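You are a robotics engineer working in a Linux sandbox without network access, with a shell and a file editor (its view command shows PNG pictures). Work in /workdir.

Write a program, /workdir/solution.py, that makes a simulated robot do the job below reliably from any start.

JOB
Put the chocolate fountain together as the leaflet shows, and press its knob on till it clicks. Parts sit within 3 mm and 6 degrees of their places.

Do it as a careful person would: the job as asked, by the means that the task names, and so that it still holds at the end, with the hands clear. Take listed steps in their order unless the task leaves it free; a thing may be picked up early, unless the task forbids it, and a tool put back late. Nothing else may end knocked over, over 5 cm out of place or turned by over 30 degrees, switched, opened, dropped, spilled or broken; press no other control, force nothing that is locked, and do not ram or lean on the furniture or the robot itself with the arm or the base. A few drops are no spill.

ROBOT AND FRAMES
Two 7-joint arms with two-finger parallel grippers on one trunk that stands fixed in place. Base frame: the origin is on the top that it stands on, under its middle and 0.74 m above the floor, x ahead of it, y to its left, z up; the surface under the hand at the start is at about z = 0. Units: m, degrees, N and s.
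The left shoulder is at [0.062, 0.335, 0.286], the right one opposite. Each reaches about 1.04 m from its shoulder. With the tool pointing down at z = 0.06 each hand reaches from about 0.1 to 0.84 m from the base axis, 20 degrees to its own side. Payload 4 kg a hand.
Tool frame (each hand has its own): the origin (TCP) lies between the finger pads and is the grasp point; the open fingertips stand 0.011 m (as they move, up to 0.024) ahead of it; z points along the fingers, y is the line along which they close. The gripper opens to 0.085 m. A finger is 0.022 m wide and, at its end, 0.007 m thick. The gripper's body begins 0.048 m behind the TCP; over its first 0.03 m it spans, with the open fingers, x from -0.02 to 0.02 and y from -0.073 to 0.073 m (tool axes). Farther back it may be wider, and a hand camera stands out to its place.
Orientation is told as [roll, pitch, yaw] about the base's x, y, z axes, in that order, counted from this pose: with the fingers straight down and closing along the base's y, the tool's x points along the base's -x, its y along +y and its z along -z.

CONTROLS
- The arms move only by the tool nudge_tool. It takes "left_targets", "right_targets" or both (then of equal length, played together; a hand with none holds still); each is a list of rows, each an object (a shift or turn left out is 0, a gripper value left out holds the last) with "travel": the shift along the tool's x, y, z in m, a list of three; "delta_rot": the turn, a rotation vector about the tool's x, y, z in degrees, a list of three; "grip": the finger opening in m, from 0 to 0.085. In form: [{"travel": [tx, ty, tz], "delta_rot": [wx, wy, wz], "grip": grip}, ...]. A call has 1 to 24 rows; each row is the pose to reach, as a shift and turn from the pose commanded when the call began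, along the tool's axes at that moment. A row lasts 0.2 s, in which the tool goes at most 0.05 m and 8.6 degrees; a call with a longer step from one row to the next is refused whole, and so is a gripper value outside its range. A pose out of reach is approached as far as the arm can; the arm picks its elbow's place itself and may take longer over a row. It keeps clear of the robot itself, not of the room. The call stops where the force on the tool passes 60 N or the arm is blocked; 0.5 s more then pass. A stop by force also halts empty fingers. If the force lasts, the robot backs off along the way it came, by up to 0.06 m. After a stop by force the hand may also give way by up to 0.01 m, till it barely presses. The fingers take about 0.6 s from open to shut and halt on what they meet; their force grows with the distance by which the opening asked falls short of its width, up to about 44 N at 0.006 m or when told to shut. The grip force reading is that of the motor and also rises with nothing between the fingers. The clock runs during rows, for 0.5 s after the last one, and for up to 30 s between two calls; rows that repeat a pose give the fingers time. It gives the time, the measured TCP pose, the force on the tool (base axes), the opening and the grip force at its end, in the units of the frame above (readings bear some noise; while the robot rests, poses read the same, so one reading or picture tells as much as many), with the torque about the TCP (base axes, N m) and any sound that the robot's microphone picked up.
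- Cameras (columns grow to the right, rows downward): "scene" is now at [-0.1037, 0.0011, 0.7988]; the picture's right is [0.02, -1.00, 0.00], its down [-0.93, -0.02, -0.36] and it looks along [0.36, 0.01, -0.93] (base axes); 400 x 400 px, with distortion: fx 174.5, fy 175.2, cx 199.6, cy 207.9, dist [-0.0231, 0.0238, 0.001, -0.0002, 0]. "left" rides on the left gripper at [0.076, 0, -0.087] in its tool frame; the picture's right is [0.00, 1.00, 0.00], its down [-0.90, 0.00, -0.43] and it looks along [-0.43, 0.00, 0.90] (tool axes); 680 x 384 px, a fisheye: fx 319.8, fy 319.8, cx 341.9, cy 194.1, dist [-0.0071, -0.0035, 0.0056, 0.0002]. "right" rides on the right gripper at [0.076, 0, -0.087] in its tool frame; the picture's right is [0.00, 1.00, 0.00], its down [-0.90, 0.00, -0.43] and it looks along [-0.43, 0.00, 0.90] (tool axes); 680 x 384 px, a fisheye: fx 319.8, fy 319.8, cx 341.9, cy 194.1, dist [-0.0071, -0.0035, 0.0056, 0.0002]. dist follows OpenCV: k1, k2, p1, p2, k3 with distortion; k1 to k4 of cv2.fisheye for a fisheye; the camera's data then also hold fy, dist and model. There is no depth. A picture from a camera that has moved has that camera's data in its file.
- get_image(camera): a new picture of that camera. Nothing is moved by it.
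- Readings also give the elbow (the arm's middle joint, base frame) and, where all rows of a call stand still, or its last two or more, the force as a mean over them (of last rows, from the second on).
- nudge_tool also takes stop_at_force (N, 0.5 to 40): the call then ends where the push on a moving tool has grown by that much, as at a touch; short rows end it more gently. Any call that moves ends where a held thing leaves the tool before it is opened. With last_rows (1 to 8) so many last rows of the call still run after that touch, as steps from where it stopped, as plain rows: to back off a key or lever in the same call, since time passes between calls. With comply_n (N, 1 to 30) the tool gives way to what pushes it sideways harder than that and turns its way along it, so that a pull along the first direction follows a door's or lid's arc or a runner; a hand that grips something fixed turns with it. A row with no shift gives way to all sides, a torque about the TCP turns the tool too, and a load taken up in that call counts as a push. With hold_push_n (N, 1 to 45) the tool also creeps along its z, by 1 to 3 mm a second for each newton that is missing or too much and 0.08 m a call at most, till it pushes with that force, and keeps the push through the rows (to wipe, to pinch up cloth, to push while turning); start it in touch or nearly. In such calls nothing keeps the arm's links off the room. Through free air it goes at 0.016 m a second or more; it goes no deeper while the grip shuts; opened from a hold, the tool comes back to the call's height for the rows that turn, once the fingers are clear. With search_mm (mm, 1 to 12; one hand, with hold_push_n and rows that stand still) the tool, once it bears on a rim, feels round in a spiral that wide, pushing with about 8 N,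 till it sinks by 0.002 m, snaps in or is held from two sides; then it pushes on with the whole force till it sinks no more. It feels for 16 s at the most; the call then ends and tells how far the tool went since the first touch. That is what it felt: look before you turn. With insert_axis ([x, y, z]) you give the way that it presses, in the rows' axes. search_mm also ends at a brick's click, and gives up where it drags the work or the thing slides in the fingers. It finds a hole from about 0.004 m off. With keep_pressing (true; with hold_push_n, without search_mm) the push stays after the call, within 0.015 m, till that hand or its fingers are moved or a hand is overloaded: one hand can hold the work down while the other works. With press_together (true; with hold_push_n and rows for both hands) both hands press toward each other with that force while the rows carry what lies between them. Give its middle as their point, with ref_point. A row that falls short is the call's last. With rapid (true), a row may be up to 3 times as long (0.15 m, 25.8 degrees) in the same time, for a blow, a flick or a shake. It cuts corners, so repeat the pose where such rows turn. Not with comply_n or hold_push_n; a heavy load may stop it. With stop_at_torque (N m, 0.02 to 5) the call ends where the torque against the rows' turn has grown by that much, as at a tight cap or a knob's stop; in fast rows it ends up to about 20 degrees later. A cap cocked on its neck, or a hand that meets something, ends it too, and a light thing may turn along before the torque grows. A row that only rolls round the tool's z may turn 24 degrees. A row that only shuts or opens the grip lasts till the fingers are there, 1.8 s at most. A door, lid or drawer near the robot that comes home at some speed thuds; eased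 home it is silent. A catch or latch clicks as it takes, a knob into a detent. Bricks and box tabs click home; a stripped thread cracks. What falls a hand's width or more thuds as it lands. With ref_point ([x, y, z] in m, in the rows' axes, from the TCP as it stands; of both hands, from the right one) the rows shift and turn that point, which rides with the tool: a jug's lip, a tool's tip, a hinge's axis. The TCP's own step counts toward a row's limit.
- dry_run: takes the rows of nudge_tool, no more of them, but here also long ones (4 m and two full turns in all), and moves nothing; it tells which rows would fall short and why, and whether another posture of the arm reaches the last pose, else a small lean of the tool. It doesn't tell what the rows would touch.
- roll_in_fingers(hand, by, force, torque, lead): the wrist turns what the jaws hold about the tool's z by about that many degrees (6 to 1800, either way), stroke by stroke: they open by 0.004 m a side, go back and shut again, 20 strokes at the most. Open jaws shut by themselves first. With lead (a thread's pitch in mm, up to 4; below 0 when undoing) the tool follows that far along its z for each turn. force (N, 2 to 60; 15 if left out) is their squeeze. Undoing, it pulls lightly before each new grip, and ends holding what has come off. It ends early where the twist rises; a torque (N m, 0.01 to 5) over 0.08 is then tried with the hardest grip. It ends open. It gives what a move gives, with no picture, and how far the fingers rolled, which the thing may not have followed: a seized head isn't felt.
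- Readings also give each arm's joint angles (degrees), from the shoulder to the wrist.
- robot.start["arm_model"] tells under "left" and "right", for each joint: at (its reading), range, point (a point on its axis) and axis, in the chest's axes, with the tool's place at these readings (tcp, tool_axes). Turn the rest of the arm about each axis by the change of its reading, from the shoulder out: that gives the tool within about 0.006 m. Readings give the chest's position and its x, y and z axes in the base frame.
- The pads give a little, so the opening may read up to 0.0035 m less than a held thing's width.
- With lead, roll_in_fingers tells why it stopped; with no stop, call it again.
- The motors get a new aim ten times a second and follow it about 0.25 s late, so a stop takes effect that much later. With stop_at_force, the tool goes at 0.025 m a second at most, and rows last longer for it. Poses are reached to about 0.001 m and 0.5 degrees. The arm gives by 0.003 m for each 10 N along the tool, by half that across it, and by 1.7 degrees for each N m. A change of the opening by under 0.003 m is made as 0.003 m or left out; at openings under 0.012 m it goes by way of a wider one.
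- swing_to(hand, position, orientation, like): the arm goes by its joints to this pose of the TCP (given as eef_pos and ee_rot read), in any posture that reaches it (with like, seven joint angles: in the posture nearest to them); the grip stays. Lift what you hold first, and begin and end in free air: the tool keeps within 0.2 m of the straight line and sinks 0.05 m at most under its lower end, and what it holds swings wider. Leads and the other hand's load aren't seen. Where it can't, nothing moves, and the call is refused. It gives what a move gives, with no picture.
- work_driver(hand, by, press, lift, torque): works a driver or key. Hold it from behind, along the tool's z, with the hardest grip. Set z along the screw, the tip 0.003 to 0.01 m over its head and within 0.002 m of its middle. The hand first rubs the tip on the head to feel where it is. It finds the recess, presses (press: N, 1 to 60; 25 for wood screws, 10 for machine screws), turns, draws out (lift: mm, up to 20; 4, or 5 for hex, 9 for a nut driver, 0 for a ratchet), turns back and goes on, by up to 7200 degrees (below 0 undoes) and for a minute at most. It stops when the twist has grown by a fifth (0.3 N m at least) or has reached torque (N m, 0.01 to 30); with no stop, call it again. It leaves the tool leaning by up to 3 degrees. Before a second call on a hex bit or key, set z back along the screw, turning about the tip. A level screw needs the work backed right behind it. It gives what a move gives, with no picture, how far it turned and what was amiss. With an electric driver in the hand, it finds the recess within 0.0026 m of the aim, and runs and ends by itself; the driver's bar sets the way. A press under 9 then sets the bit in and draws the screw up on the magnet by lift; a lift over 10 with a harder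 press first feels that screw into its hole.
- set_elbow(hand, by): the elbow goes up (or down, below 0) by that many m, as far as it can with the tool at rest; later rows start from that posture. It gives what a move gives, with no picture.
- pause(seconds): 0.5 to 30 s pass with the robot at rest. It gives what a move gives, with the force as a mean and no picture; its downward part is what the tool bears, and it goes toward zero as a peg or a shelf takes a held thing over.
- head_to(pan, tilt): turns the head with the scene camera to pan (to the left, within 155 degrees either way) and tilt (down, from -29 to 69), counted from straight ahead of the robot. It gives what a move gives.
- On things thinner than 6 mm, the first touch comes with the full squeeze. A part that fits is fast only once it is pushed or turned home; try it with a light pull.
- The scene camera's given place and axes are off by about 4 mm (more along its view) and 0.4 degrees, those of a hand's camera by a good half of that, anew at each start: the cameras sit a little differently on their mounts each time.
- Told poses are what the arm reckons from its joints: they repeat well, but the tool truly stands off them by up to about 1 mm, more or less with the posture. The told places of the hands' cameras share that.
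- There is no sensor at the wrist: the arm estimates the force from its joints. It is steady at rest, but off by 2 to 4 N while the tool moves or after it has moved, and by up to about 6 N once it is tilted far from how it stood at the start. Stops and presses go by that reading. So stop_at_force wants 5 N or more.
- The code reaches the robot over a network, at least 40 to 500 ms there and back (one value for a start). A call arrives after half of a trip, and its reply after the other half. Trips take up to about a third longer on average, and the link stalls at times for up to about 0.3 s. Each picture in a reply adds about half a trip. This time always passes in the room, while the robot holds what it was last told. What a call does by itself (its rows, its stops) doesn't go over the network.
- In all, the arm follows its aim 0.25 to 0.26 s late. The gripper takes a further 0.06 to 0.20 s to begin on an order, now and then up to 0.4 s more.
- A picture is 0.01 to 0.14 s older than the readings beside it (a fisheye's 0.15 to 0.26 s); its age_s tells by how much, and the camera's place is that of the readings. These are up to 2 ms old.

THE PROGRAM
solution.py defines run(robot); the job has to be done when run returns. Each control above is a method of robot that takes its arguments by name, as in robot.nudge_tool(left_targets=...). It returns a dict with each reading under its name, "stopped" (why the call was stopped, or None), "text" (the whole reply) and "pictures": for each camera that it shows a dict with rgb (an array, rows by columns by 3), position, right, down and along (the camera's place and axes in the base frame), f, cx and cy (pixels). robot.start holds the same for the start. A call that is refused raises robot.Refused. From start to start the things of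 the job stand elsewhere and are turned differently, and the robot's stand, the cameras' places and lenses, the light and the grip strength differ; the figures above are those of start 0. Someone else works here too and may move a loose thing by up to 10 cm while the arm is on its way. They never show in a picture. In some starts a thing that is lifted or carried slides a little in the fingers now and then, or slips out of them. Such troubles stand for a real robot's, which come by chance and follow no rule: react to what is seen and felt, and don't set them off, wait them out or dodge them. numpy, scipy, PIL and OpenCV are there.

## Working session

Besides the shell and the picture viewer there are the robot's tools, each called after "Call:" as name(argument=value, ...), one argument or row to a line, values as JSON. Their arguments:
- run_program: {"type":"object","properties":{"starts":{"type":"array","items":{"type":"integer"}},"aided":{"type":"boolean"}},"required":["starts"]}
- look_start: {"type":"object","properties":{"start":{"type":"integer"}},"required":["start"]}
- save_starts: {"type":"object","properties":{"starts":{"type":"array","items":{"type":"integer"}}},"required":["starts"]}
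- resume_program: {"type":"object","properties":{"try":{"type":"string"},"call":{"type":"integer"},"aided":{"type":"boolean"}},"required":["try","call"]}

Start 0 reads:
t: 0.0
left_eef_pos: [0.3736, 0.0488, 0.3172]
left_ee_rot: [0.0, 0.0, 0.0]
left_contact_force: [0.0, 0.0, 0.0]
left_moment: [0.0, 0.0, 0.0]
left_gripper_width: 0.0851
left_gripper_force: 0.1
left_joint angles: [23.5, 17.5, -25.1, 85.5, 7.5, 78.7, 131.0]
left_elbow: [0.176, 0.286, 0.6882]
right_eef_pos: [0.3794, -0.3892, 0.363]
right_ee_rot: [0.0, 0.0, -0.1]
right_contact_force: [0.0, 0.0, 0.0]
right_moment: [0.0, 0.0, 0.0]
right_gripper_width: 0.0851
right_gripper_force: 0.0
right_joint angles: [102.0, -35.1, 69.7, 96.0, 32.8, 96.5, 147.8]
right_elbow: [0.1178, -0.56, 0.634]
chest position: [0.0, -0.0001, 0.2859]
chest axes: [[1.0, -0.0004, 0.0], [0.0004, 1.0, 0.0], [0.0, 0.0, 1.0]]
head pan, tilt: [1.1, 68.8]
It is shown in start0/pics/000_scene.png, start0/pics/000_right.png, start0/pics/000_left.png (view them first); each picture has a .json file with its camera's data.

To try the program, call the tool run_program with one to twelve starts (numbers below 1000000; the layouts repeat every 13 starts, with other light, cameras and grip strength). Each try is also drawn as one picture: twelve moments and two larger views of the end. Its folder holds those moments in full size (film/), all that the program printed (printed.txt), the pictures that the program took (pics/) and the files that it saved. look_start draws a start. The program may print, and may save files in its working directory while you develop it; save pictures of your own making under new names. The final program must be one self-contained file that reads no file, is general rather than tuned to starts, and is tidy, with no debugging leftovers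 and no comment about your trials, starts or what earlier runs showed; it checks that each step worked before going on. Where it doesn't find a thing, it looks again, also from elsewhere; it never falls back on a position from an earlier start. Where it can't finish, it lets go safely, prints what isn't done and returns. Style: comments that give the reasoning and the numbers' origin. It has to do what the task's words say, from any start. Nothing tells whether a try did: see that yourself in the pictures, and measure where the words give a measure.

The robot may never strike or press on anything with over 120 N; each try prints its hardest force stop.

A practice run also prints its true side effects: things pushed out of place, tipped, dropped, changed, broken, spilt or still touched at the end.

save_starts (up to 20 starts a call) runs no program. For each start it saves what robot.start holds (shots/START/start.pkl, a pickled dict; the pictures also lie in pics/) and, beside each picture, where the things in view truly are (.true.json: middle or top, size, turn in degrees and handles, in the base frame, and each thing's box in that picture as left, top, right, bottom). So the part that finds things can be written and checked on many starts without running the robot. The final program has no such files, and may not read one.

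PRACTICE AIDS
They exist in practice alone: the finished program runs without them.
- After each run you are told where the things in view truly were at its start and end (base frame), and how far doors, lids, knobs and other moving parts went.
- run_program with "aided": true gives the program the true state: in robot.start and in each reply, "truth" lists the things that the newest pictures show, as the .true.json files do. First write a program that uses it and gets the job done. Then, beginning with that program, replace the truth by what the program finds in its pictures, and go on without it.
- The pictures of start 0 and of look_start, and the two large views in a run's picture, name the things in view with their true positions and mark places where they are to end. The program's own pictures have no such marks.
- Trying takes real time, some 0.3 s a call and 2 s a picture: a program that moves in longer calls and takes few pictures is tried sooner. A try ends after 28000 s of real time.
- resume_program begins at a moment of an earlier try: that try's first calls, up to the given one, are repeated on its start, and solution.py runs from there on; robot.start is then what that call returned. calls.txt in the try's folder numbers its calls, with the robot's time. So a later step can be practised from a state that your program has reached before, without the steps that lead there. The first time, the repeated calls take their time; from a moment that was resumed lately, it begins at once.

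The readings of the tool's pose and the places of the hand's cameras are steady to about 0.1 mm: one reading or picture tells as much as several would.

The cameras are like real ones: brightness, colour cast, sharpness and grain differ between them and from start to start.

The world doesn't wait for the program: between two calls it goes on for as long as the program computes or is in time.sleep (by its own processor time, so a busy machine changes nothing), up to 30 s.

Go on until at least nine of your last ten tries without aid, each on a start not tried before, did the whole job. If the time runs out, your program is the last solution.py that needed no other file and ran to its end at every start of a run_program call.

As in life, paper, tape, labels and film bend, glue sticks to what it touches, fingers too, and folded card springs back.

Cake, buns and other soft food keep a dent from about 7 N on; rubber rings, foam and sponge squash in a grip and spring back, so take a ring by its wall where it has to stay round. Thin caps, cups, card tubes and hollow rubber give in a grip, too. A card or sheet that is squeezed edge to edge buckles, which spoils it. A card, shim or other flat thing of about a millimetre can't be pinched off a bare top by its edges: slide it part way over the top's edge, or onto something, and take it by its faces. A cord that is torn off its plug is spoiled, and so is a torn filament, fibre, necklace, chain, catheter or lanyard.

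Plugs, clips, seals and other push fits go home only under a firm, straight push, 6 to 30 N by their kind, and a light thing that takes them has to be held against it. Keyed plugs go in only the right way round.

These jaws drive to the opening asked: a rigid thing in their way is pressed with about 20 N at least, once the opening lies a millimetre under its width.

```bash
cd /workdir; ls -laR . | head -50; cat start0/pics/*.json; nproc; free -g; python3 -V; pip list 2>/dev/null | head -80
```

```text
.:
total 16
drwxr-xr-x  4 agent agent 4096 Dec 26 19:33 .
drwxr-xr-x 22 root  root  4096 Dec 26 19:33 ..
drwxr-xr-x  2 agent agent 4096 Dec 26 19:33 pics
drwxr-xr-x  3 agent agent 4096 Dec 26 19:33 start0

./pics:
total 8
drwxr-xr-x 2 agent agent 4096 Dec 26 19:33 .
drwxr-xr-x 4 agent agent 4096 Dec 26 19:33 ..

./start0:
total 12
drwxr-xr-x 3 agent agent 4096 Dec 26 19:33 .
drwxr-xr-x 4 agent agent 4096 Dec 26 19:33 ..
drwxr-xr-x 2 agent agent 4096 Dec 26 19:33 pics

./start0/pics:
total 1092
drwxr-xr-x 2 agent agent   4096 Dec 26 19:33 .
drwxr-xr-x 3 agent agent   4096 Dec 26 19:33 ..
-rw-r--r-- 1 agent agent    267 Jan  1  1970 000_left.json
-rw-r--r-- 1 agent agent 448284 Jan  1  1970 000_left.png
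-rw-r--r-- 1 agent agent    272 Jan  1  1970 000_right.json
-rw-r--r-- 1 agent agent 384380 Jan  1  1970 000_right.png
-rw-r--r-- 1 agent agent    275 Jan  1  1970 000_scene.json
-rw-r--r-- 1 agent agent 258918 Jan  1  1970 000_scene.png
{"position": [0.298, 0.0496, 0.4052], "right": [0.0019, 1.0, 0.0008], "down": [0.9028, -0.002, 0.43], "along": [0.43, -0.0001, -0.9028], "f": 319.8, "cx": 341.9, "cy": 194.1, "fy": 319.8, "dist": [-0.0071, -0.0035, 0.0056, 0.0002], "model": "fisheye", "age_s": 0.231}{"position": [0.3044, -0.3888, 0.4504], "right": [0.0026, 1.0, 0.0004], "down": [0.9033, -0.0025, 0.429], "along": [0.429, -0.0007, -0.9033], "f": 319.8, "cx": 341.9, "cy": 194.1, "fy": 319.8, "dist": [-0.0071, -0.0035, 0.0056, 0.0002], "model": "fisheye", "age_s": 0.204}{"position": [-0.1037, 0.0011, 0.7988], "right": [0.0194, -0.9998, 0.0], "down": [-0.9319, -0.0181, -0.3624], "along": [0.3623, 0.007, -0.932], "f": 174.5, "cx": 199.6, "cy": 207.9, "fy": 175.2, "dist": [-0.0231, 0.0238, 0.001, -0.0002, 0], "model": "radial", "age_s": 0.027}2
               total        used        free      shared  buff/cache   available
Mem:               3           0           3           0           0           3
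Swap:              0           0           0
Python 3.13.15
```

View /workdir/start0/pics/000_scene.png

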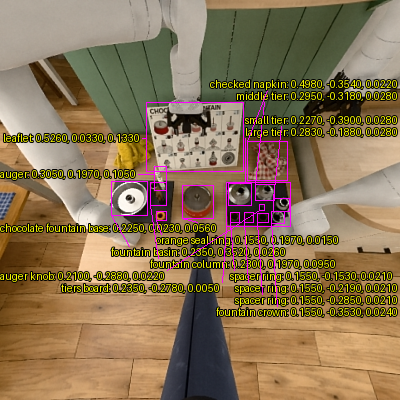

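View /workdir/start0/pics/000_left.png

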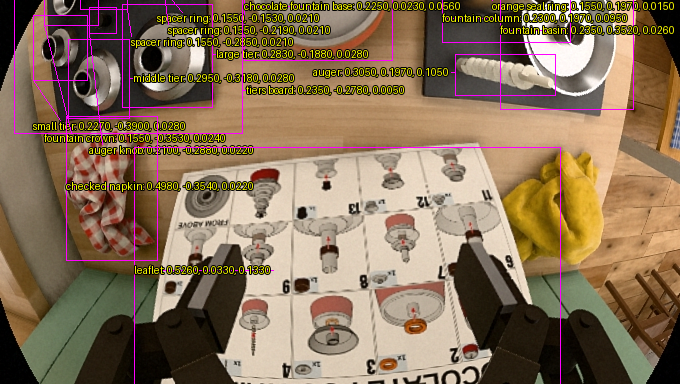

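View /workdir/start0/pics/000_right.png

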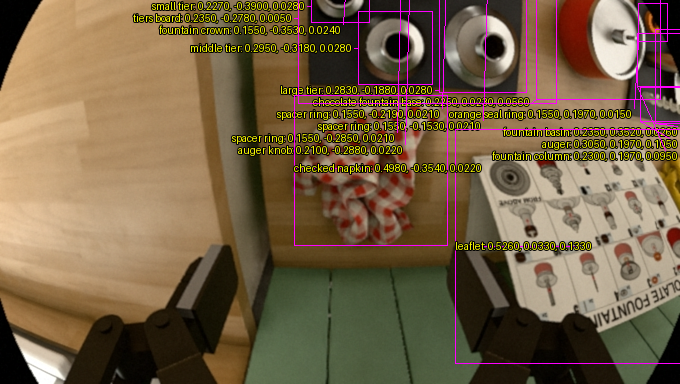

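Call:
save_starts(
  starts=[0,1,2,3,4,5,6,7,8,9,10,11,12],
)

```text
shots/0: start.pkl, pics/000_scene.true.json, pics/000_right.true.json, pics/000_left.true.json
shots/1: start.pkl, pics/000_scene.true.json, pics/000_right.true.json, pics/000_left.true.json
shots/2: start.pkl, pics/000_scene.true.json, pics/000_right.true.json, pics/000_left.true.json
shots/3: start.pkl, pics/000_scene.true.json, pics/000_right.true.json, pics/000_left.true.json
shots/4: start.pkl, pics/000_scene.true.json, pics/000_right.true.json, pics/000_left.true.json
shots/5: start.pkl, pics/000_scene.true.json, pics/000_right.true.json, pics/000_left.true.json
shots/6: start.pkl, pics/000_scene.true.json, pics/000_right.true.json, pics/000_left.true.json
shots/7: start.pkl, pics/000_scene.true.json, pics/000_right.true.json, pics/000_left.true.json
shots/8: start.pkl, pics/000_scene.true.json, pics/000_right.true.json, pics/000_left.true.json
shots/9: start.pkl, pics/000_scene.true.json, pics/000_right.true.json, pics/000_left.true.json
shots/10: start.pkl, pics/000_scene.true.json, pics/000_right.true.json, pics/000_left.true.json
shots/11: start.pkl, pics/000_scene.true.json, pics/000_right.true.json, pics/000_left.true.json
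shots/12: start.pkl, pics/000_scene.true.json, pics/000_right.true.json, pics/000_left.true.json
```

```bash
cd /workdir; python3 -c "
import numpy, scipy, cv2, PIL; print(numpy.__version__, scipy.__version__, cv2.__version__, PIL.__version__)
import importlib
for m in ['matplotlib','sklearn','skimage','torch','numba','mujoco']:
    try:
        importlib.import_module(m); print(m,'ok')
    except Exception as e: print(m,'no')
"; which gcc g++ cc
```

```text
2.3.5 1.16.1 4.12.0 12.3.0
matplotlib no
sklearn no
skimage no
torch no
numba no
mujoco okwhich: no gcc in (/usr/local/sbin:/usr/local/bin:/usr/sbin:/usr/bin:/sbin:/bin)
which: no g++ in (/usr/local/sbin:/usr/local/bin:/usr/sbin:/usr/bin:/sbin:/bin)
which: no cc in (/usr/local/sbin:/usr/local/bin:/usr/sbin:/usr/bin:/sbin:/bin)
```

```bash
cd /workdir; ls shots/0 shots/0/pics; cat shots/0/pics/000_scene.true.json; echo; python3 -c "
import pickle
d=pickle.load(open('shots/0/start.pkl','rb'))
for k,v in d.items():
    if k!='pictures': print(k,repr(v))
print({k:{a:(b if a!='rgb' else b.shape) for a,b in v.items()} for k,v in d['pictures'].items()})
"
```

```text
shots/0:
pics
start.pkl

shots/0/pics:
000_left.json
000_left.png
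000_left.true.json
000_right.json
000_right.png
000_right.true.json
000_scene.json
000_scene.png
000_scene.true.json
{"time_s": 0.0, "things": [{"name": "chocolate fountain base", "centre": [0.225, 0.023, 0.056], "size": [0.152, 0.152, 0.112], "yaw": -108.0, "tilt": 0, "foot_top_z": [0.0, 0.112], "box": [182, 185, 213, 218]}, {"name": "orange seal ring", "centre": [0.155, 0.197, 0.015], "size": [0.044, 0.044, 0.01], "yaw": -90.0, "tilt": 0, "foot_top_z": [0.01, 0.02], "box": [156, 211, 166, 220]}, {"name": "fountain basin", "centre": [0.235, 0.352, 0.026], "size": [0.176, 0.176, 0.032], "yaw": -90.0, "tilt": 0, "foot_top_z": [0.01, 0.042], "box": [111, 181, 147, 215]}, {"name": "auger", "centre": [0.305, 0.197, 0.105], "size": [0.022, 0.022, 0.19], "yaw": -90.0, "tilt": 0, "foot_top_z": [0.01, 0.2], "box": [154, 166, 166, 190]}, {"name": "fountain column", "centre": [0.23, 0.197, 0.095], "size": [0.032, 0.032, 0.17], "yaw": -90.0, "tilt": 0, "foot_top_z": [0.01, 0.18], "box": [150, 182, 166, 205]}, {"name": "spacer ring", "centre": [0.155, -0.153, 0.021], "size": [0.041, 0.041, 0.022], "yaw": -90.0, "tilt": 0, "foot_top_z": [0.01, 0.032], "box": [230, 212, 239, 222]}, {"name": "large tier", "centre": [0.283, -0.188, 0.028], "size": [0.12, 0.12, 0.036], "yaw": -90.0, "tilt": 0, "foot_top_z": [0.01, 0.046], "box": [228, 183, 251, 205]}, {"name": "spacer ring", "centre": [0.155, -0.219, 0.021], "size": [0.041, 0.041, 0.022], "yaw": -90.0, "tilt": 0, "foot_top_z": [0.01, 0.032], "box": [244, 212, 253, 222]}, {"name": "middle tier", "centre": [0.295, -0.318, 0.028], "size": [0.096, 0.096, 0.036], "yaw": -90.0, "tilt": 0, "foot_top_z": [0.01, 0.046], "box": [255, 184, 274, 200]}, {"name": "spacer ring", "centre": [0.155, -0.285, 0.021], "size": [0.041, 0.041, 0.022], "yaw": -90.0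, "tilt": 0, "foot_top_z": [0.01, 0.032], "box": [257, 213, 268, 222]}, {"name": "small tier", "centre": [0.227, -0.39, 0.028], "size": [0.072, 0.072, 0.036], "yaw": -90.0, "tilt": 0, "foot_top_z": [0.01, 0.046], "box": [273, 198, 289, 211]}, {"name": "fountain crown", "centre": [0.155, -0.353, 0.024], "size": [0.056, 0.056, 0.028], "yaw": -90.0, "tilt": 0, "foot_top_z": [0.01, 0.038], "box": [271, 211, 284, 223]}, {"name": "auger knob", "centre": [0.21, -0.288, 0.022], "size": [0.022, 0.022, 0.024], "yaw": -90.0, "tilt": 0, "foot_top_z": [0.01, 0.034], "box": [259, 204, 264, 210]}, {"name": "leaflet", "centre": [0.526, 0.033, 0.133], "size": [0.42, 0.193, 0.265], "yaw": -84.0, "tilt": 0, "foot_top_z": [0.0, 0.265], "box": [146, 102, 243, 171]}, {"name": "checked napkin", "centre": [0.498, -0.354, 0.022], "corners": [[0.517, -0.465, 0.001], [0.578, -0.282, 0.001], [0.391, -0.235, 0.001], [0.405, -0.42, 0.006]], "top_z": 0.073, "own_corners": [[0.587, -0.297, 0.001], [0.525, -0.405, 0.001], [0.519, -0.43, 0.001], [0.391, -0.235, 0.001]], "lies_open": 0.26, "box": [247, 141, 287, 180]}, {"name": "tiers board", "centre": [0.235, -0.278, 0.005], "size": [0.31, 0.23, 0.01], "yaw": -90.0, "tilt": 0, "foot_top_z": [0.0, 0.01], "box": [226, 182, 290, 226]}]}
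stopped None
text 't: 0.0\nleft_eef_pos: [0.3736, 0.0488, 0.3172]\nleft_ee_rot: [0.0, 0.0, 0.0]\nleft_contact_force: [0.0, 0.0, 0.0]\nleft_moment: [0.0, 0.0, 0.0]\nleft_gripper_width: 0.0851\nleft_gripper_force: 0.1\nleft_joint angles: [23.5, 17.5, -25.1, 85.5, 7.5, 78.7, 131.0]\nleft_elbow: [0.176, 0.286, 0.6882]\nright_eef_pos: [0.3794, -0.3892, 0.363]\nright_ee_rot: [0.0, 0.0, -0.1]\nright_contact_force: [0.0, 0.0, 0.0]\nright_moment: [0.0, 0.0, 0.0]\nright_gripper_width: 0.0851\nright_gripper_force: 0.0\nright_joint angles: [102.0, -35.1, 69.7, 96.0, 32.8, 96.5, 147.8]\nright_elbow: [0.1178, -0.56, 0.634]\nchest position: [0.0, -0.0001, 0.2859]\nchest axes: [[1.0, -0.0004, 0.0], [0.0004, 1.0, 0.0], [0.0, 0.0, 1.0]]\nhead pan, tilt: [1.1, 68.8]'
t 0.0
left_eef_pos [0.3736, 0.0488, 0.3172]
left_ee_rot [0.0, 0.0, 0.0]
left_contact_force [0.0, 0.0, 0.0]
left_moment [0.0, 0.0, 0.0]
left_gripper_width 0.0851
left_gripper_force 0.1
left_joint angles [23.5, 17.5, -25.1, 85.5, 7.5, 78.7, 131.0]
left_elbow [0.176, 0.286, 0.6882]
right_eef_pos [0.3794, -0.3892, 0.363]
right_ee_rot [0.0, 0.0, -0.1]
right_contact_force [0.0, 0.0, 0.0]
right_moment [0.0, 0.0, 0.0]
right_gripper_width 0.0851
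right_gripper_force 0.0
right_joint angles [102.0, -35.1, 69.7, 96.0, 32.8, 96.5, 147.8]
right_elbow [0.1178, -0.56, 0.634]
chest position [0.0, -0.0001, 0.2859]
chest axes [[1.0, -0.0004, 0.0], [0.0004, 1.0, 0.0], [0.0, 0.0, 1.0]]
head pan, tilt [1.1, 68.8]
arm_model {'left': {'at': [23.46, 17.53, -25.12, 85.47, 7.54, 78.67, 130.98], 'range': [[-175.0, 175.0], [-126.0, 126.0], [-175.0, 175.0], [2.0, 145.0], [-175.0, 175.0], [-117.0, 117.0], [-175.0, 175.0]], 'point': [[0.06, 0.33, -0.1283], [0.0621, 0.3349, 0.0], [0.1228, 0.3155, 0.2006], [0.1763, 0.2861, 0.4021], [0.3056, 0.1275, 0.3619], [0.3736, 0.0489, 0.3411], [0.3735, 0.0489, 0.1736]], 'axis': [[0.0, 0.0, -1.0], [0.3981, 0.9173, 0.0], [0.2764, -0.1199, 0.9535], [0.7318, 0.6694, -0.1279], [0.6429, -0.7403, -0.1966], [0.7551, 0.6556, 0.0007], [0.0004, 0.0006, -1.0]], 'slides': [False, False, False, False, False, False, False], 'tcp': [0.3736, 0.049, 0.0316], 'tool_axes': [[-1.0, 0.0003, -0.0004], [0.0003, 1.0, 0.0006], [0.0004, 0.0006, -1.0]]}, 'right': {'at': [101.99, -35.06, 69.73, 95.97, 32.81, 96.49, 147.82], 'range': [[-175.0, 175.0], [-126.0, 126.0], [-175.0, 175.0], [2.0, 145.0], [-175.0, 175.0], [-117.0, 117.0], [-175.0, 175.0]], 'point': [[0.06, -0.33, -0.1283], [0.0653, -0.3289, 0.0], [0.0966, -0.4458, 0.1722], [0.1185, -0.5596, 0.3479], [0.2907, -0.4452, 0.3748], [0.3798, -0.3891, 0.3868], [0.3796, -0.3889, 0.2193]], 'axis': [[0.0, 0.0, 1.0], [-0.9782, -0.2077, 0.0], [-0.1193, 0.5619, -0.8186], [-0.4984, 0.6792, 0.5388], [-0.8416, -0.5282, -0.1128], [-0.5316, 0.847, 0.0004], [0.0005, -0.0002, 1.0]], 'slides': [False, False, False, False, False, False, False], 'tcp': [0.3796, -0.3889, 0.0773], 'tool_axes': [[-1.0, 0.0011, 0.0005], [0.0011, 1.0, 0.0002], [-0.0005, 0.0002, -1.0]]}}
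{'scene': {'position': array([-0.1037,  0.0011,  0.7988]), 'right': array([ 0.0194, -0.9998,  0.    ]), 'down': array([-0.9319, -0.0181, -0.3624]), 'along': array([ 0.3623,  0.007 , -0.932 ]), 'f': 174.5, 'cx': 199.6, 'cy': 207.9, 'fy': 175.2, 'dist': array([-0.0231,  0.0238,  0.001 , -0.0002,  0.    ]), 'model': 'radial', 'age_s': 0.027, 'rgb': (400, 400, 3)}, 'right': {'position': array([ 0.3044, -0.3888,  0.4504]), 'right': array([2.6e-03, 1.0e+00, 4.0e-04]), 'down': array([ 0.9033, -0.0025,  0.429 ]), 'along': array([ 4.290e-01, -7.000e-04, -9.033e-01]), 'f': 319.8, 'cx': 341.9, 'cy': 194.1, 'fy': 319.8, 'dist': array([-0.0071, -0.0035,  0.0056,  0.0002]), 'model': 'fisheye', 'age_s': 0.204, 'rgb': (384, 680, 3)}, 'left': {'position': array([0.298 , 0.0496, 0.4052]), 'right': array([1.9e-03, 1.0e+00, 8.0e-04]), 'down': array([ 0.9028, -0.002 ,  0.43  ]), 'along': array([ 4.300e-01, -1.000e-04, -9.028e-01]), 'f': 319.8, 'cx': 341.9, 'cy': 194.1, 'fy': 319.8, 'dist': array([-0.0071, -0.0035,  0.0056,  0.0002]), 'model': 'fisheye', 'age_s': 0.231, 'rgb': (384, 680, 3)}}
```

```bash
cd /workdir; python3 -c "
import json,pickle
for s in range(13):
    d=pickle.load(open(f'shots/{s}/start.pkl','rb'))
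    print('--',s,d['left_eef_pos'],d['left_ee_rot'],d['right_eef_pos'],d['right_ee_rot'],d['head pan, tilt'],d['chest position'], d['pictures']['scene']['position'],d['pictures']['scene']['f'],d['pictures']['left']['f'])
    print('   ',d['left_joint angles'],d['right_joint angles'])
    seen={}
    for c in ['scene','left','right']:
        for t in json.load(open(f'shots/{s}/pics/000_{c}.true.json'))['things']:
            seen[(t['name'],tuple(t['centre']))]=t
    for t in seen.values(): print('   ',t['name'],t['centre'],t.get('size'),t.get('yaw'),t.get('foot_top_z'), {k:v for k,v in t.items() if k not in ['name','centre','size','yaw','foot_top_z','tilt','box','corners','own_corners','top_z','lies_open']} or '')
"
python3 -c "
from PIL import Image
W=Image.new('RGB',(1600,1600))
for s in range(13):
    W.paste(Image.open(f'shots/{s}/pics/000_scene.png'),((s%4)*400,(s//4)*400))
W.save('pics/all_scene.png')
"
```

```text
-- 0 [0.3736, 0.0488, 0.3172] [0.0, 0.0, 0.0] [0.3794, -0.3892, 0.363] [0.0, 0.0, -0.1] [1.1, 68.8] [0.0, -0.0001, 0.2859] [-0.1037  0.0011  0.7988] 174.5 319.8
    [23.5, 17.5, -25.1, 85.5, 7.5, 78.7, 131.0] [102.0, -35.1, 69.7, 96.0, 32.8, 96.5, 147.8]
    chocolate fountain base [0.225, 0.023, 0.056] [0.152, 0.152, 0.112] -108.0 [0.0, 0.112] 
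    orange seal ring [0.155, 0.197, 0.015] [0.044, 0.044, 0.01] -90.0 [0.01, 0.02] 
    fountain basin [0.235, 0.352, 0.026] [0.176, 0.176, 0.032] -90.0 [0.01, 0.042] 
    auger [0.305, 0.197, 0.105] [0.022, 0.022, 0.19] -90.0 [0.01, 0.2] 
    fountain column [0.23, 0.197, 0.095] [0.032, 0.032, 0.17] -90.0 [0.01, 0.18] 
    spacer ring [0.155, -0.153, 0.021] [0.041, 0.041, 0.022] -90.0 [0.01, 0.032] 
    large tier [0.283, -0.188, 0.028] [0.12, 0.12, 0.036] -90.0 [0.01, 0.046] 
    spacer ring [0.155, -0.219, 0.021] [0.041, 0.041, 0.022] -90.0 [0.01, 0.032] 
    middle tier [0.295, -0.318, 0.028] [0.096, 0.096, 0.036] -90.0 [0.01, 0.046] 
    spacer ring [0.155, -0.285, 0.021] [0.041, 0.041, 0.022] -90.0 [0.01, 0.032] 
    small tier [0.227, -0.39, 0.028] [0.072, 0.072, 0.036] -90.0 [0.01, 0.046] 
    fountain crown [0.155, -0.353, 0.024] [0.056, 0.056, 0.028] -90.0 [0.01, 0.038] 
    auger knob [0.21, -0.288, 0.022] [0.022, 0.022, 0.024] -90.0 [0.01, 0.034] 
    leaflet [0.526, 0.033, 0.133] [0.42, 0.193, 0.265] -84.0 [0.0, 0.265] 
    checked napkin [0.498, -0.354, 0.022] None None None 
    tiers board [0.235, -0.278, 0.005] [0.31, 0.23, 0.01] -90.0 [0.0, 0.01] 
-- 1 [0.376, 0.0122, 0.3022] [-0.1, -0.1, 0.0] [0.2998, -0.3477, 0.2989] [0.0, 0.2, -0.3] [2.0, 60.5] [0.0001, -0.0, 0.2859] [-0.0933  0.0023  0.8077] 186.0 319.8
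    [50.5, 19.5, 7.9, 83.5, -2.7, 77.0, 137.5] [-100.8, -30.3, -58.5, 114.1, -25.5, 83.6, -131.1]
    chocolate fountain base [0.204, -0.008, 0.056] [0.152, 0.152, 0.112] -105.0 [0.0, 0.112] 
    orange seal ring [0.155, 0.197, 0.015] [0.044, 0.044, 0.01] -90.0 [0.01, 0.02] 
    fountain basin [0.235, 0.352, 0.026] [0.176, 0.176, 0.032] -90.0 [0.01, 0.042] 
    auger [0.305, 0.197, 0.105] [0.022, 0.022, 0.19] -90.0 [0.01, 0.2] 
    fountain column [0.23, 0.197, 0.095] [0.032, 0.032, 0.17] -90.0 [0.01, 0.18] 
    spacer ring [0.155, -0.153, 0.021] [0.041, 0.041, 0.022] -90.0 [0.01, 0.032] 
    large tier [0.283, -0.188, 0.028] [0.12, 0.12, 0.036] -90.0 [0.01, 0.046] 
    spacer ring [0.155, -0.219, 0.021] [0.041, 0.041, 0.022] -90.0 [0.01, 0.032] 
    middle tier [0.295, -0.318, 0.028] [0.096, 0.096, 0.036] -90.0 [0.01, 0.046] 
    spacer ring [0.155, -0.285, 0.021] [0.041, 0.041, 0.022] -90.0 [0.01, 0.032] 
    small tier [0.227, -0.39, 0.028] [0.072, 0.072, 0.036] -90.0 [0.01, 0.046] 
    fountain crown [0.155, -0.353, 0.024] [0.056, 0.056, 0.028] -90.0 [0.01, 0.038] 
    auger knob [0.21, -0.288, 0.022] [0.022, 0.022, 0.024] -90.0 [0.01, 0.034] 
    leaflet [0.526, 0.029, 0.133] [0.42, 0.193, 0.265] -86.0 [0.0, 0.265] 
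    tiers board [0.235, -0.278, 0.005] [0.31, 0.23, 0.01] -90.0 [0.0, 0.01] 
    checked napkin [0.498, -0.354, 0.022] None None None 
-- 2 [0.3756, -0.005, 0.3122] [0.0, 0.0, 0.0] [0.3529, -0.295, 0.3687] [0.0, 0.0, -0.1] [-0.5, 65.4] [0.0, 0.0001, 0.286] [-9.920e-02 -5.000e-04  8.023e-01] 157.9 319.8
    [48.3, 21.0, 2.6, 79.4, -1.0, 79.7, 134.3] [110.3, -31.3, 64.7, 99.0, 28.1, 94.9, 133.2]
    chocolate fountain base [0.217, 0.015, 0.056] [0.152, 0.152, 0.112] -113.0 [0.0, 0.112] 
    orange seal ring [0.155, 0.197, 0.015] [0.044, 0.044, 0.01] -90.0 [0.01, 0.02] 
    fountain basin [0.235, 0.352, 0.026] [0.176, 0.176, 0.032] -90.0 [0.01, 0.042] 
    auger [0.305, 0.197, 0.105] [0.022, 0.022, 0.19] -90.0 [0.01, 0.2] 
    fountain column [0.23, 0.197, 0.095] [0.032, 0.032, 0.17] -90.0 [0.01, 0.18] 
    spacer ring [0.155, -0.153, 0.021] [0.041, 0.041, 0.022] -90.0 [0.01, 0.032] 
    large tier [0.283, -0.188, 0.028] [0.12, 0.12, 0.036] -90.0 [0.01, 0.046] 
    spacer ring [0.155, -0.219, 0.021] [0.041, 0.041, 0.022] -90.0 [0.01, 0.032] 
    middle tier [0.295, -0.318, 0.028] [0.096, 0.096, 0.036] -90.0 [0.01, 0.046] 
    spacer ring [0.155, -0.285, 0.021] [0.041, 0.041, 0.022] -90.0 [0.01, 0.032] 
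    small tier [0.227, -0.39, 0.028] [0.072, 0.072, 0.036] -90.0 [0.01, 0.046] 
    fountain crown [0.155, -0.353, 0.024] [0.056, 0.056, 0.028] -90.0 [0.01, 0.038] 
    auger knob [0.21, -0.288, 0.022] [0.022, 0.022, 0.024] -90.0 [0.01, 0.034] 
    leaflet [0.553, -0.003, 0.133] [0.42, 0.193, 0.265] -88.0 [0.0, 0.265] 
    checked napkin [0.498, -0.354, 0.022] None None None 
    tiers board [0.235, -0.278, 0.005] [0.31, 0.23, 0.01] -90.0 [0.0, 0.01] 
-- 3 [0.3756, -0.0183, 0.2792] [0.0, 0.0, -0.1] [0.3382, -0.3119, 0.3707] [0.0, -0.1, 0.0] [2.3, 63.7] [0.0, 0.0, 0.2858] [-0.0972  0.0025  0.8041] 170.7 319.8
    [46.0, 23.4, -2.4, 82.0, 1.0, 74.6, 131.5] [93.2, -23.0, 62.1, 100.7, 20.2, 90.4, 147.0]
    chocolate fountain base [0.201, 0.028, 0.056] [0.152, 0.152, 0.112] -75.0 [0.0, 0.112] 
    orange seal ring [0.155, 0.197, 0.015] [0.044, 0.044, 0.01] -90.0 [0.01, 0.02] 
    fountain basin [0.235, 0.352, 0.026] [0.176, 0.176, 0.032] -90.0 [0.01, 0.042] 
    auger [0.305, 0.197, 0.105] [0.022, 0.022, 0.19] -90.0 [0.01, 0.2] 
    fountain column [0.23, 0.197, 0.095] [0.032, 0.032, 0.17] -90.0 [0.01, 0.18] 
    spacer ring [0.155, -0.153, 0.021] [0.041, 0.041, 0.022] -90.0 [0.01, 0.032] 
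    large tier [0.283, -0.188, 0.028] [0.12, 0.12, 0.036] -90.0 [0.01, 0.046] 
    spacer ring [0.155, -0.219, 0.021] [0.041, 0.041, 0.022] -90.0 [0.01, 0.032] 
    middle tier [0.295, -0.318, 0.028] [0.096, 0.096, 0.036] -90.0 [0.01, 0.046] 
    spacer ring [0.155, -0.285, 0.021] [0.041, 0.041, 0.022] -90.0 [0.01, 0.032] 
    small tier [0.227, -0.39, 0.028] [0.072, 0.072, 0.036] -90.0 [0.01, 0.046] 
    fountain crown [0.155, -0.353, 0.024] [0.056, 0.056, 0.028] -90.0 [0.01, 0.038] 
    auger knob [0.21, -0.288, 0.022] [0.022, 0.022, 0.024] -90.0 [0.01, 0.034] 
    leaflet [0.521, 0.021, 0.133] [0.42, 0.193, 0.265] -96.0 [0.0, 0.265] 
    tiers board [0.235, -0.278, 0.005] [0.31, 0.23, 0.01] -90.0 [0.0, 0.01] 
    checked napkin [0.498, -0.354, 0.022] None None None 
-- 4 [0.376, 0.0111, 0.3241] [0.1, 0.1, 0.2] [0.387, -0.3817, 0.3665] [0.0, 0.1, -0.1] [0.2, 66.9] [0.0001, -0.0, 0.2858] [-1.012e-01  2.000e-04  8.007e-01] 207.3 319.8
    [31.9, 20.7, -19.5, 79.2, 6.8, 81.5, 128.4] [103.8, -33.5, 72.1, 94.5, 31.9, 96.1, 148.7]
    chocolate fountain base [0.219, 0.023, 0.056] [0.152, 0.152, 0.112] -93.0 [0.0, 0.112] 
    orange seal ring [0.155, 0.197, 0.015] [0.044, 0.044, 0.01] -90.0 [0.01, 0.02] 
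    fountain basin [0.235, 0.352, 0.026] [0.176, 0.176, 0.032] -90.0 [0.01, 0.042] 
    auger [0.305, 0.197, 0.105] [0.022, 0.022, 0.19] -90.0 [0.01, 0.2] 
    fountain column [0.23, 0.197, 0.095] [0.032, 0.032, 0.17] -90.0 [0.01, 0.18] 
    spacer ring [0.155, -0.153, 0.021] [0.041, 0.041, 0.022] -90.0 [0.01, 0.032] 
    large tier [0.283, -0.188, 0.028] [0.12, 0.12, 0.036] -90.0 [0.01, 0.046] 
    spacer ring [0.155, -0.219, 0.021] [0.041, 0.041, 0.022] -90.0 [0.01, 0.032] 
    middle tier [0.295, -0.318, 0.028] [0.096, 0.096, 0.036] -90.0 [0.01, 0.046] 
    spacer ring [0.155, -0.285, 0.021] [0.041, 0.041, 0.022] -90.0 [0.01, 0.032] 
    small tier [0.227, -0.39, 0.028] [0.072, 0.072, 0.036] -90.0 [0.01, 0.046] 
    fountain crown [0.155, -0.353, 0.024] [0.056, 0.056, 0.028] -90.0 [0.01, 0.038] 
    auger knob [0.21, -0.288, 0.022] [0.022, 0.022, 0.024] -90.0 [0.01, 0.034] 
    leaflet [0.537, -0.011, 0.133] [0.42, 0.193, 0.265] -94.0 [0.0, 0.265] 
    checked napkin [0.498, -0.354, 0.022] None None None 
    tiers board [0.235, -0.278, 0.005] [0.31, 0.23, 0.01] -90.0 [0.0, 0.01] 
-- 5 [0.375, -0.0303, 0.2472] [0.0, 0.1, 0.1] [0.344, -0.4203, 0.3526] [0.1, 0.3, 0.0] [1.3, 68.8] [0.0001, -0.0001, 0.2856] [-0.1037  0.0013  0.7987] 207.0 319.8
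    [48.5, 25.9, -0.3, 84.2, 0.1, 70.0, 131.1] [-19.8, -1.6, -1.9, 99.7, -0.1, 82.1, -162.0]
    chocolate fountain base [0.19, 0.012, 0.056] [0.152, 0.152, 0.112] -103.0 [0.0, 0.112] 
    orange seal ring [0.155, 0.197, 0.015] [0.044, 0.044, 0.01] -90.0 [0.01, 0.02] 
    fountain basin [0.235, 0.352, 0.026] [0.176, 0.176, 0.032] -90.0 [0.01, 0.042] 
    auger [0.305, 0.197, 0.105] [0.022, 0.022, 0.19] -90.0 [0.01, 0.2] 
    fountain column [0.23, 0.197, 0.095] [0.032, 0.032, 0.17] -90.0 [0.01, 0.18] 
    spacer ring [0.155, -0.153, 0.021] [0.041, 0.041, 0.022] -90.0 [0.01, 0.032] 
    large tier [0.283, -0.188, 0.028] [0.12, 0.12, 0.036] -90.0 [0.01, 0.046] 
    spacer ring [0.155, -0.219, 0.021] [0.041, 0.041, 0.022] -90.0 [0.01, 0.032] 
    middle tier [0.295, -0.318, 0.028] [0.096, 0.096, 0.036] -90.0 [0.01, 0.046] 
    spacer ring [0.155, -0.285, 0.021] [0.041, 0.041, 0.022] -90.0 [0.01, 0.032] 
    small tier [0.227, -0.39, 0.028] [0.072, 0.072, 0.036] -90.0 [0.01, 0.046] 
    fountain crown [0.155, -0.353, 0.024] [0.056, 0.056, 0.028] -90.0 [0.01, 0.038] 
    auger knob [0.21, -0.288, 0.022] [0.022, 0.022, 0.024] -90.0 [0.01, 0.034] 
    leaflet [0.543, -0.007, 0.133] [0.42, 0.193, 0.265] -90.0 [0.0, 0.265] 
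    checked napkin [0.498, -0.354, 0.022] None None None 
    tiers board [0.235, -0.278, 0.005] [0.31, 0.23, 0.01] -90.0 [0.0, 0.01] 
-- 6 [0.3755, 0.0197, 0.2962] [-0.1, 0.0, 0.0] [0.3424, -0.3073, 0.3777] [0.0, -0.1, -0.1] [2.2, 64.7] [-0.0001, 0.0001, 0.2857] [-0.0985  0.0024  0.803 ] 183.1 319.8
    [41.0, 19.3, -4.8, 85.1, 1.6, 75.7, 134.2] [98.7, -25.2, 62.9, 99.0, 22.4, 92.8, 143.0]
    chocolate fountain base [0.201, 0.015, 0.056] [0.152, 0.152, 0.112] -85.0 [0.0, 0.112] 
    orange seal ring [0.155, 0.197, 0.015] [0.044, 0.044, 0.01] -90.0 [0.01, 0.02] 
    fountain basin [0.235, 0.352, 0.026] [0.176, 0.176, 0.032] -90.0 [0.01, 0.042] 
    auger [0.305, 0.197, 0.105] [0.022, 0.022, 0.19] -90.0 [0.01, 0.2] 
    fountain column [0.23, 0.197, 0.095] [0.032, 0.032, 0.17] -90.0 [0.01, 0.18] 
    spacer ring [0.155, -0.153, 0.021] [0.041, 0.041, 0.022] -90.0 [0.01, 0.032] 
    large tier [0.283, -0.188, 0.028] [0.12, 0.12, 0.036] -90.0 [0.01, 0.046] 
    spacer ring [0.155, -0.219, 0.021] [0.041, 0.041, 0.022] -90.0 [0.01, 0.032] 
    middle tier [0.295, -0.318, 0.028] [0.096, 0.096, 0.036] -90.0 [0.01, 0.046] 
    spacer ring [0.155, -0.285, 0.021] [0.041, 0.041, 0.022] -90.0 [0.01, 0.032] 
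    small tier [0.227, -0.39, 0.028] [0.072, 0.072, 0.036] -90.0 [0.01, 0.046] 
    fountain crown [0.155, -0.353, 0.024] [0.056, 0.056, 0.028] -90.0 [0.01, 0.038] 
    auger knob [0.21, -0.288, 0.022] [0.022, 0.022, 0.024] -90.0 [0.01, 0.034] 
    leaflet [0.532, 0.022, 0.133] [0.42, 0.193, 0.265] -88.0 [0.0, 0.265] 
    tiers board [0.235, -0.278, 0.005] [0.31, 0.23, 0.01] -90.0 [0.0, 0.01] 
    checked napkin [0.498, -0.354, 0.022] None None None 
-- 7 [0.3758, -0.0106, 0.2698] [-0.1, 0.0, -0.1] [0.3155, -0.3345, 0.294] [0.1, 0.0, 0.1] [1.8, 65.3] [-0.0001, -0.0001, 0.2858] [-0.0992  0.0019  0.8024] 152.5 319.8
    [34.1, 24.4, -19.4, 83.9, 8.2, 73.1, 125.8] [-100.7, -29.5, -63.1, 113.1, -26.4, 82.2, -135.1]
    chocolate fountain base [0.204, 0.018, 0.056] [0.152, 0.152, 0.112] -113.0 [0.0, 0.112] 
    orange seal ring [0.155, 0.197, 0.015] [0.044, 0.044, 0.01] -90.0 [0.01, 0.02] 
    fountain basin [0.235, 0.352, 0.026] [0.176, 0.176, 0.032] -90.0 [0.01, 0.042] 
    auger [0.305, 0.197, 0.105] [0.022, 0.022, 0.19] -90.0 [0.01, 0.2] 
    fountain column [0.23, 0.197, 0.095] [0.032, 0.032, 0.17] -90.0 [0.01, 0.18] 
    spacer ring [0.155, -0.153, 0.021] [0.041, 0.041, 0.022] -90.0 [0.01, 0.032] 
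    large tier [0.283, -0.188, 0.028] [0.12, 0.12, 0.036] -90.0 [0.01, 0.046] 
    spacer ring [0.155, -0.219, 0.021] [0.041, 0.041, 0.022] -90.0 [0.01, 0.032] 
    middle tier [0.295, -0.318, 0.028] [0.096, 0.096, 0.036] -90.0 [0.01, 0.046] 
    spacer ring [0.155, -0.285, 0.021] [0.041, 0.041, 0.022] -90.0 [0.01, 0.032] 
    small tier [0.227, -0.39, 0.028] [0.072, 0.072, 0.036] -90.0 [0.01, 0.046] 
    fountain crown [0.155, -0.353, 0.024] [0.056, 0.056, 0.028] -90.0 [0.01, 0.038] 
    auger knob [0.21, -0.288, 0.022] [0.022, 0.022, 0.024] -90.0 [0.01, 0.034] 
    leaflet [0.525, 0.017, 0.133] [0.42, 0.193, 0.265] -89.0 [0.0, 0.265] 
    tiers board [0.235, -0.278, 0.005] [0.31, 0.23, 0.01] -90.0 [0.0, 0.01] 
    checked napkin [0.498, -0.354, 0.022] None None None 
-- 8 [0.3745, -0.0353, 0.2812] [0.0, 0.0, 0.0] [0.305, -0.3446, 0.3081] [0.0, 0.0, -0.1] [0.3, 66.2] [0.0002, 0.0001, 0.2858] [-1.003e-01  3.000e-04  8.013e-01] 206.8 319.8
    [51.2, 24.8, 3.2, 79.3, -1.4, 75.9, 132.1] [-100.6, -30.3, -58.5, 112.2, -25.6, 85.3, -131.9]
    chocolate fountain base [0.185, 0.001, 0.056] [0.152, 0.152, 0.112] -73.0 [0.0, 0.112] 
    orange seal ring [0.155, 0.197, 0.015] [0.044, 0.044, 0.01] -90.0 [0.01, 0.02] 
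    fountain basin [0.235, 0.352, 0.026] [0.176, 0.176, 0.032] -90.0 [0.01, 0.042] 
    auger [0.305, 0.197, 0.105] [0.022, 0.022, 0.19] -90.0 [0.01, 0.2] 
    fountain column [0.23, 0.197, 0.095] [0.032, 0.032, 0.17] -90.0 [0.01, 0.18] 
    spacer ring [0.155, -0.153, 0.021] [0.041, 0.041, 0.022] -90.0 [0.01, 0.032] 
    large tier [0.283, -0.188, 0.028] [0.12, 0.12, 0.036] -90.0 [0.01, 0.046] 
    spacer ring [0.155, -0.219, 0.021] [0.041, 0.041, 0.022] -90.0 [0.01, 0.032] 
    middle tier [0.295, -0.318, 0.028] [0.096, 0.096, 0.036] -90.0 [0.01, 0.046] 
    spacer ring [0.155, -0.285, 0.021] [0.041, 0.041, 0.022] -90.0 [0.01, 0.032] 
    small tier [0.227, -0.39, 0.028] [0.072, 0.072, 0.036] -90.0 [0.01, 0.046] 
    fountain crown [0.155, -0.353, 0.024] [0.056, 0.056, 0.028] -90.0 [0.01, 0.038] 
    auger knob [0.21, -0.288, 0.022] [0.022, 0.022, 0.024] -90.0 [0.01, 0.034] 
    leaflet [0.523, 0.031, 0.133] [0.42, 0.193, 0.265] -87.0 [0.0, 0.265] 
    tiers board [0.235, -0.278, 0.005] [0.31, 0.23, 0.01] -90.0 [0.0, 0.01] 
    checked napkin [0.498, -0.354, 0.022] None None None 
-- 9 [0.3764, 0.0174, 0.2748] [0.0, -0.1, 0.0] [0.3701, -0.398, 0.3192] [0.0, -0.1, 0.0] [-0.1, 65.3] [-0.0001, 0.0001, 0.2857] [-0.0992 -0.      0.8024] 152.4 319.8
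    [48.8, 20.1, 6.1, 88.0, -2.2, 72.0, 137.6] [102.4, -42.0, 67.2, 104.1, 38.2, 94.0, 141.2]
    chocolate fountain base [0.211, 0.002, 0.056] [0.152, 0.152, 0.112] -83.0 [0.0, 0.112] 
    orange seal ring [0.155, 0.197, 0.015] [0.044, 0.044, 0.01] -90.0 [0.01, 0.02] 
    fountain basin [0.235, 0.352, 0.026] [0.176, 0.176, 0.032] -90.0 [0.01, 0.042] 
    auger [0.305, 0.197, 0.105] [0.022, 0.022, 0.19] -90.0 [0.01, 0.2] 
    fountain column [0.23, 0.197, 0.095] [0.032, 0.032, 0.17] -90.0 [0.01, 0.18] 
    spacer ring [0.155, -0.153, 0.021] [0.041, 0.041, 0.022] -90.0 [0.01, 0.032] 
    large tier [0.283, -0.188, 0.028] [0.12, 0.12, 0.036] -90.0 [0.01, 0.046] 
    spacer ring [0.155, -0.219, 0.021] [0.041, 0.041, 0.022] -90.0 [0.01, 0.032] 
    middle tier [0.295, -0.318, 0.028] [0.096, 0.096, 0.036] -90.0 [0.01, 0.046] 
    spacer ring [0.155, -0.285, 0.021] [0.041, 0.041, 0.022] -90.0 [0.01, 0.032] 
    small tier [0.227, -0.39, 0.028] [0.072, 0.072, 0.036] -90.0 [0.01, 0.046] 
    fountain crown [0.155, -0.353, 0.024] [0.056, 0.056, 0.028] -90.0 [0.01, 0.038] 
    auger knob [0.21, -0.288, 0.022] [0.022, 0.022, 0.024] -90.0 [0.01, 0.034] 
    leaflet [0.521, 0.035, 0.133] [0.42, 0.193, 0.265] -94.0 [0.0, 0.265] 
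    checked napkin [0.498, -0.354, 0.022] None None None 
    tiers board [0.235, -0.278, 0.005] [0.31, 0.23, 0.01] -90.0 [0.0, 0.01] 
-- 10 [0.3748, 0.0345, 0.3435] [0.1, 0.0, -0.1] [0.3495, -0.2992, 0.3702] [0.1, 0.0, -0.1] [-1.0, 67.9] [0.0001, 0.0002, 0.2857] [-0.1025 -0.001   0.7997] 183.9 319.8
    [48.8, 16.5, 7.9, 80.2, -2.1, 83.6, 139.1] [109.2, -31.7, 63.4, 99.2, 28.2, 95.4, 133.2]
    chocolate fountain base [0.191, -0.003, 0.056] [0.152, 0.152, 0.112] -77.0 [0.0, 0.112] 
    orange seal ring [0.155, 0.197, 0.015] [0.044, 0.044, 0.01] -90.0 [0.01, 0.02] 
    fountain basin [0.235, 0.352, 0.026] [0.176, 0.176, 0.032] -90.0 [0.01, 0.042] 
    auger [0.305, 0.197, 0.105] [0.022, 0.022, 0.19] -90.0 [0.01, 0.2] 
    fountain column [0.23, 0.197, 0.095] [0.032, 0.032, 0.17] -90.0 [0.01, 0.18] 
    spacer ring [0.155, -0.153, 0.021] [0.041, 0.041, 0.022] -90.0 [0.01, 0.032] 
    large tier [0.283, -0.188, 0.028] [0.12, 0.12, 0.036] -90.0 [0.01, 0.046] 
    spacer ring [0.155, -0.219, 0.021] [0.041, 0.041, 0.022] -90.0 [0.01, 0.032] 
    middle tier [0.295, -0.318, 0.028] [0.096, 0.096, 0.036] -90.0 [0.01, 0.046] 
    spacer ring [0.155, -0.285, 0.021] [0.041, 0.041, 0.022] -90.0 [0.01, 0.032] 
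    small tier [0.227, -0.39, 0.028] [0.072, 0.072, 0.036] -90.0 [0.01, 0.046] 
    fountain crown [0.155, -0.353, 0.024] [0.056, 0.056, 0.028] -90.0 [0.01, 0.038] 
    auger knob [0.21, -0.288, 0.022] [0.022, 0.022, 0.024] -90.0 [0.01, 0.034] 
    leaflet [0.547, -0.015, 0.133] [0.42, 0.193, 0.265] -88.0 [0.0, 0.265] 
    tiers board [0.235, -0.278, 0.005] [0.31, 0.23, 0.01] -90.0 [0.0, 0.01] 
    checked napkin [0.498, -0.354, 0.022] None None None 
-- 11 [0.3761, -0.0118, 0.35] [0.0, 0.0, 0.0] [0.4004, -0.3677, 0.3397] [0.0, -0.1, 0.0] [2.3, 58.5] [-0.0001, 0.0002, 0.2858] [-0.0911  0.0028  0.81  ] 151.5 319.8
    [46.3, 21.2, -1.3, 72.2, 0.5, 86.6, 132.5] [104.2, -25.3, 83.8, 97.4, 25.2, 85.8, 157.0]
    chocolate fountain base [0.218, 0.014, 0.056] [0.152, 0.152, 0.112] -92.0 [0.0, 0.112] 
    orange seal ring [0.155, 0.197, 0.015] [0.044, 0.044, 0.01] -90.0 [0.01, 0.02] 
    fountain basin [0.235, 0.352, 0.026] [0.176, 0.176, 0.032] -90.0 [0.01, 0.042] 
    auger [0.305, 0.197, 0.105] [0.022, 0.022, 0.19] -90.0 [0.01, 0.2] 
    fountain column [0.23, 0.197, 0.095] [0.032, 0.032, 0.17] -90.0 [0.01, 0.18] 
    spacer ring [0.155, -0.153, 0.021] [0.041, 0.041, 0.022] -90.0 [0.01, 0.032] 
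    large tier [0.283, -0.188, 0.028] [0.12, 0.12, 0.036] -90.0 [0.01, 0.046] 
    spacer ring [0.155, -0.219, 0.021] [0.041, 0.041, 0.022] -90.0 [0.01, 0.032] 
    middle tier [0.295, -0.318, 0.028] [0.096, 0.096, 0.036] -90.0 [0.01, 0.046] 
    spacer ring [0.155, -0.285, 0.021] [0.041, 0.041, 0.022] -90.0 [0.01, 0.032] 
    small tier [0.227, -0.39, 0.028] [0.072, 0.072, 0.036] -90.0 [0.01, 0.046] 
    fountain crown [0.155, -0.353, 0.024] [0.056, 0.056, 0.028] -90.0 [0.01, 0.038] 
    auger knob [0.21, -0.288, 0.022] [0.022, 0.022, 0.024] -90.0 [0.01, 0.034] 
    leaflet [0.523, 0.023, 0.133] [0.42, 0.193, 0.265] -87.0 [0.0, 0.265] 
    checked napkin [0.498, -0.354, 0.022] None None None 
    tiers board [0.235, -0.278, 0.005] [0.31, 0.23, 0.01] -90.0 [0.0, 0.01] 
-- 12 [0.3737, 0.0416, 0.3335] [0.1, 0.0, -0.2] [0.3571, -0.2899, 0.3774] [0.0, 0.0, -0.1] [-0.7, 68.8] [-0.0001, -0.0, 0.2857] [-1.037e-01 -6.000e-04  7.988e-01] 212.2 319.8
    [38.6, 16.1, -5.3, 82.6, 1.5, 81.3, 136.3] [110.5, -29.0, 66.4, 96.9, 26.5, 95.0, 135.5]
    chocolate fountain base [0.186, 0.019, 0.056] [0.152, 0.152, 0.112] -90.0 [0.0, 0.112] 
    orange seal ring [0.155, 0.197, 0.015] [0.044, 0.044, 0.01] -90.0 [0.01, 0.02] 
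    fountain basin [0.235, 0.352, 0.026] [0.176, 0.176, 0.032] -90.0 [0.01, 0.042] 
    auger [0.305, 0.197, 0.105] [0.022, 0.022, 0.19] -90.0 [0.01, 0.2] 
    fountain column [0.23, 0.197, 0.095] [0.032, 0.032, 0.17] -90.0 [0.01, 0.18] 
    spacer ring [0.155, -0.153, 0.021] [0.041, 0.041, 0.022] -90.0 [0.01, 0.032] 
    large tier [0.283, -0.188, 0.028] [0.12, 0.12, 0.036] -90.0 [0.01, 0.046] 
    spacer ring [0.155, -0.219, 0.021] [0.041, 0.041, 0.022] -90.0 [0.01, 0.032] 
    middle tier [0.295, -0.318, 0.028] [0.096, 0.096, 0.036] -90.0 [0.01, 0.046] 
    spacer ring [0.155, -0.285, 0.021] [0.041, 0.041, 0.022] -90.0 [0.01, 0.032] 
    small tier [0.227, -0.39, 0.028] [0.072, 0.072, 0.036] -90.0 [0.01, 0.046] 
    fountain crown [0.155, -0.353, 0.024] [0.056, 0.056, 0.028] -90.0 [0.01, 0.038] 
    auger knob [0.21, -0.288, 0.022] [0.022, 0.022, 0.024] -90.0 [0.01, 0.034] 
    leaflet [0.538, 0.023, 0.133] [0.42, 0.193, 0.265] -84.0 [0.0, 0.265] 
    checked napkin [0.498, -0.354, 0.022] None None None 
    tiers board [0.235, -0.278, 0.005] [0.31, 0.23, 0.01] -90.0 [0.0, 0.01] 
```

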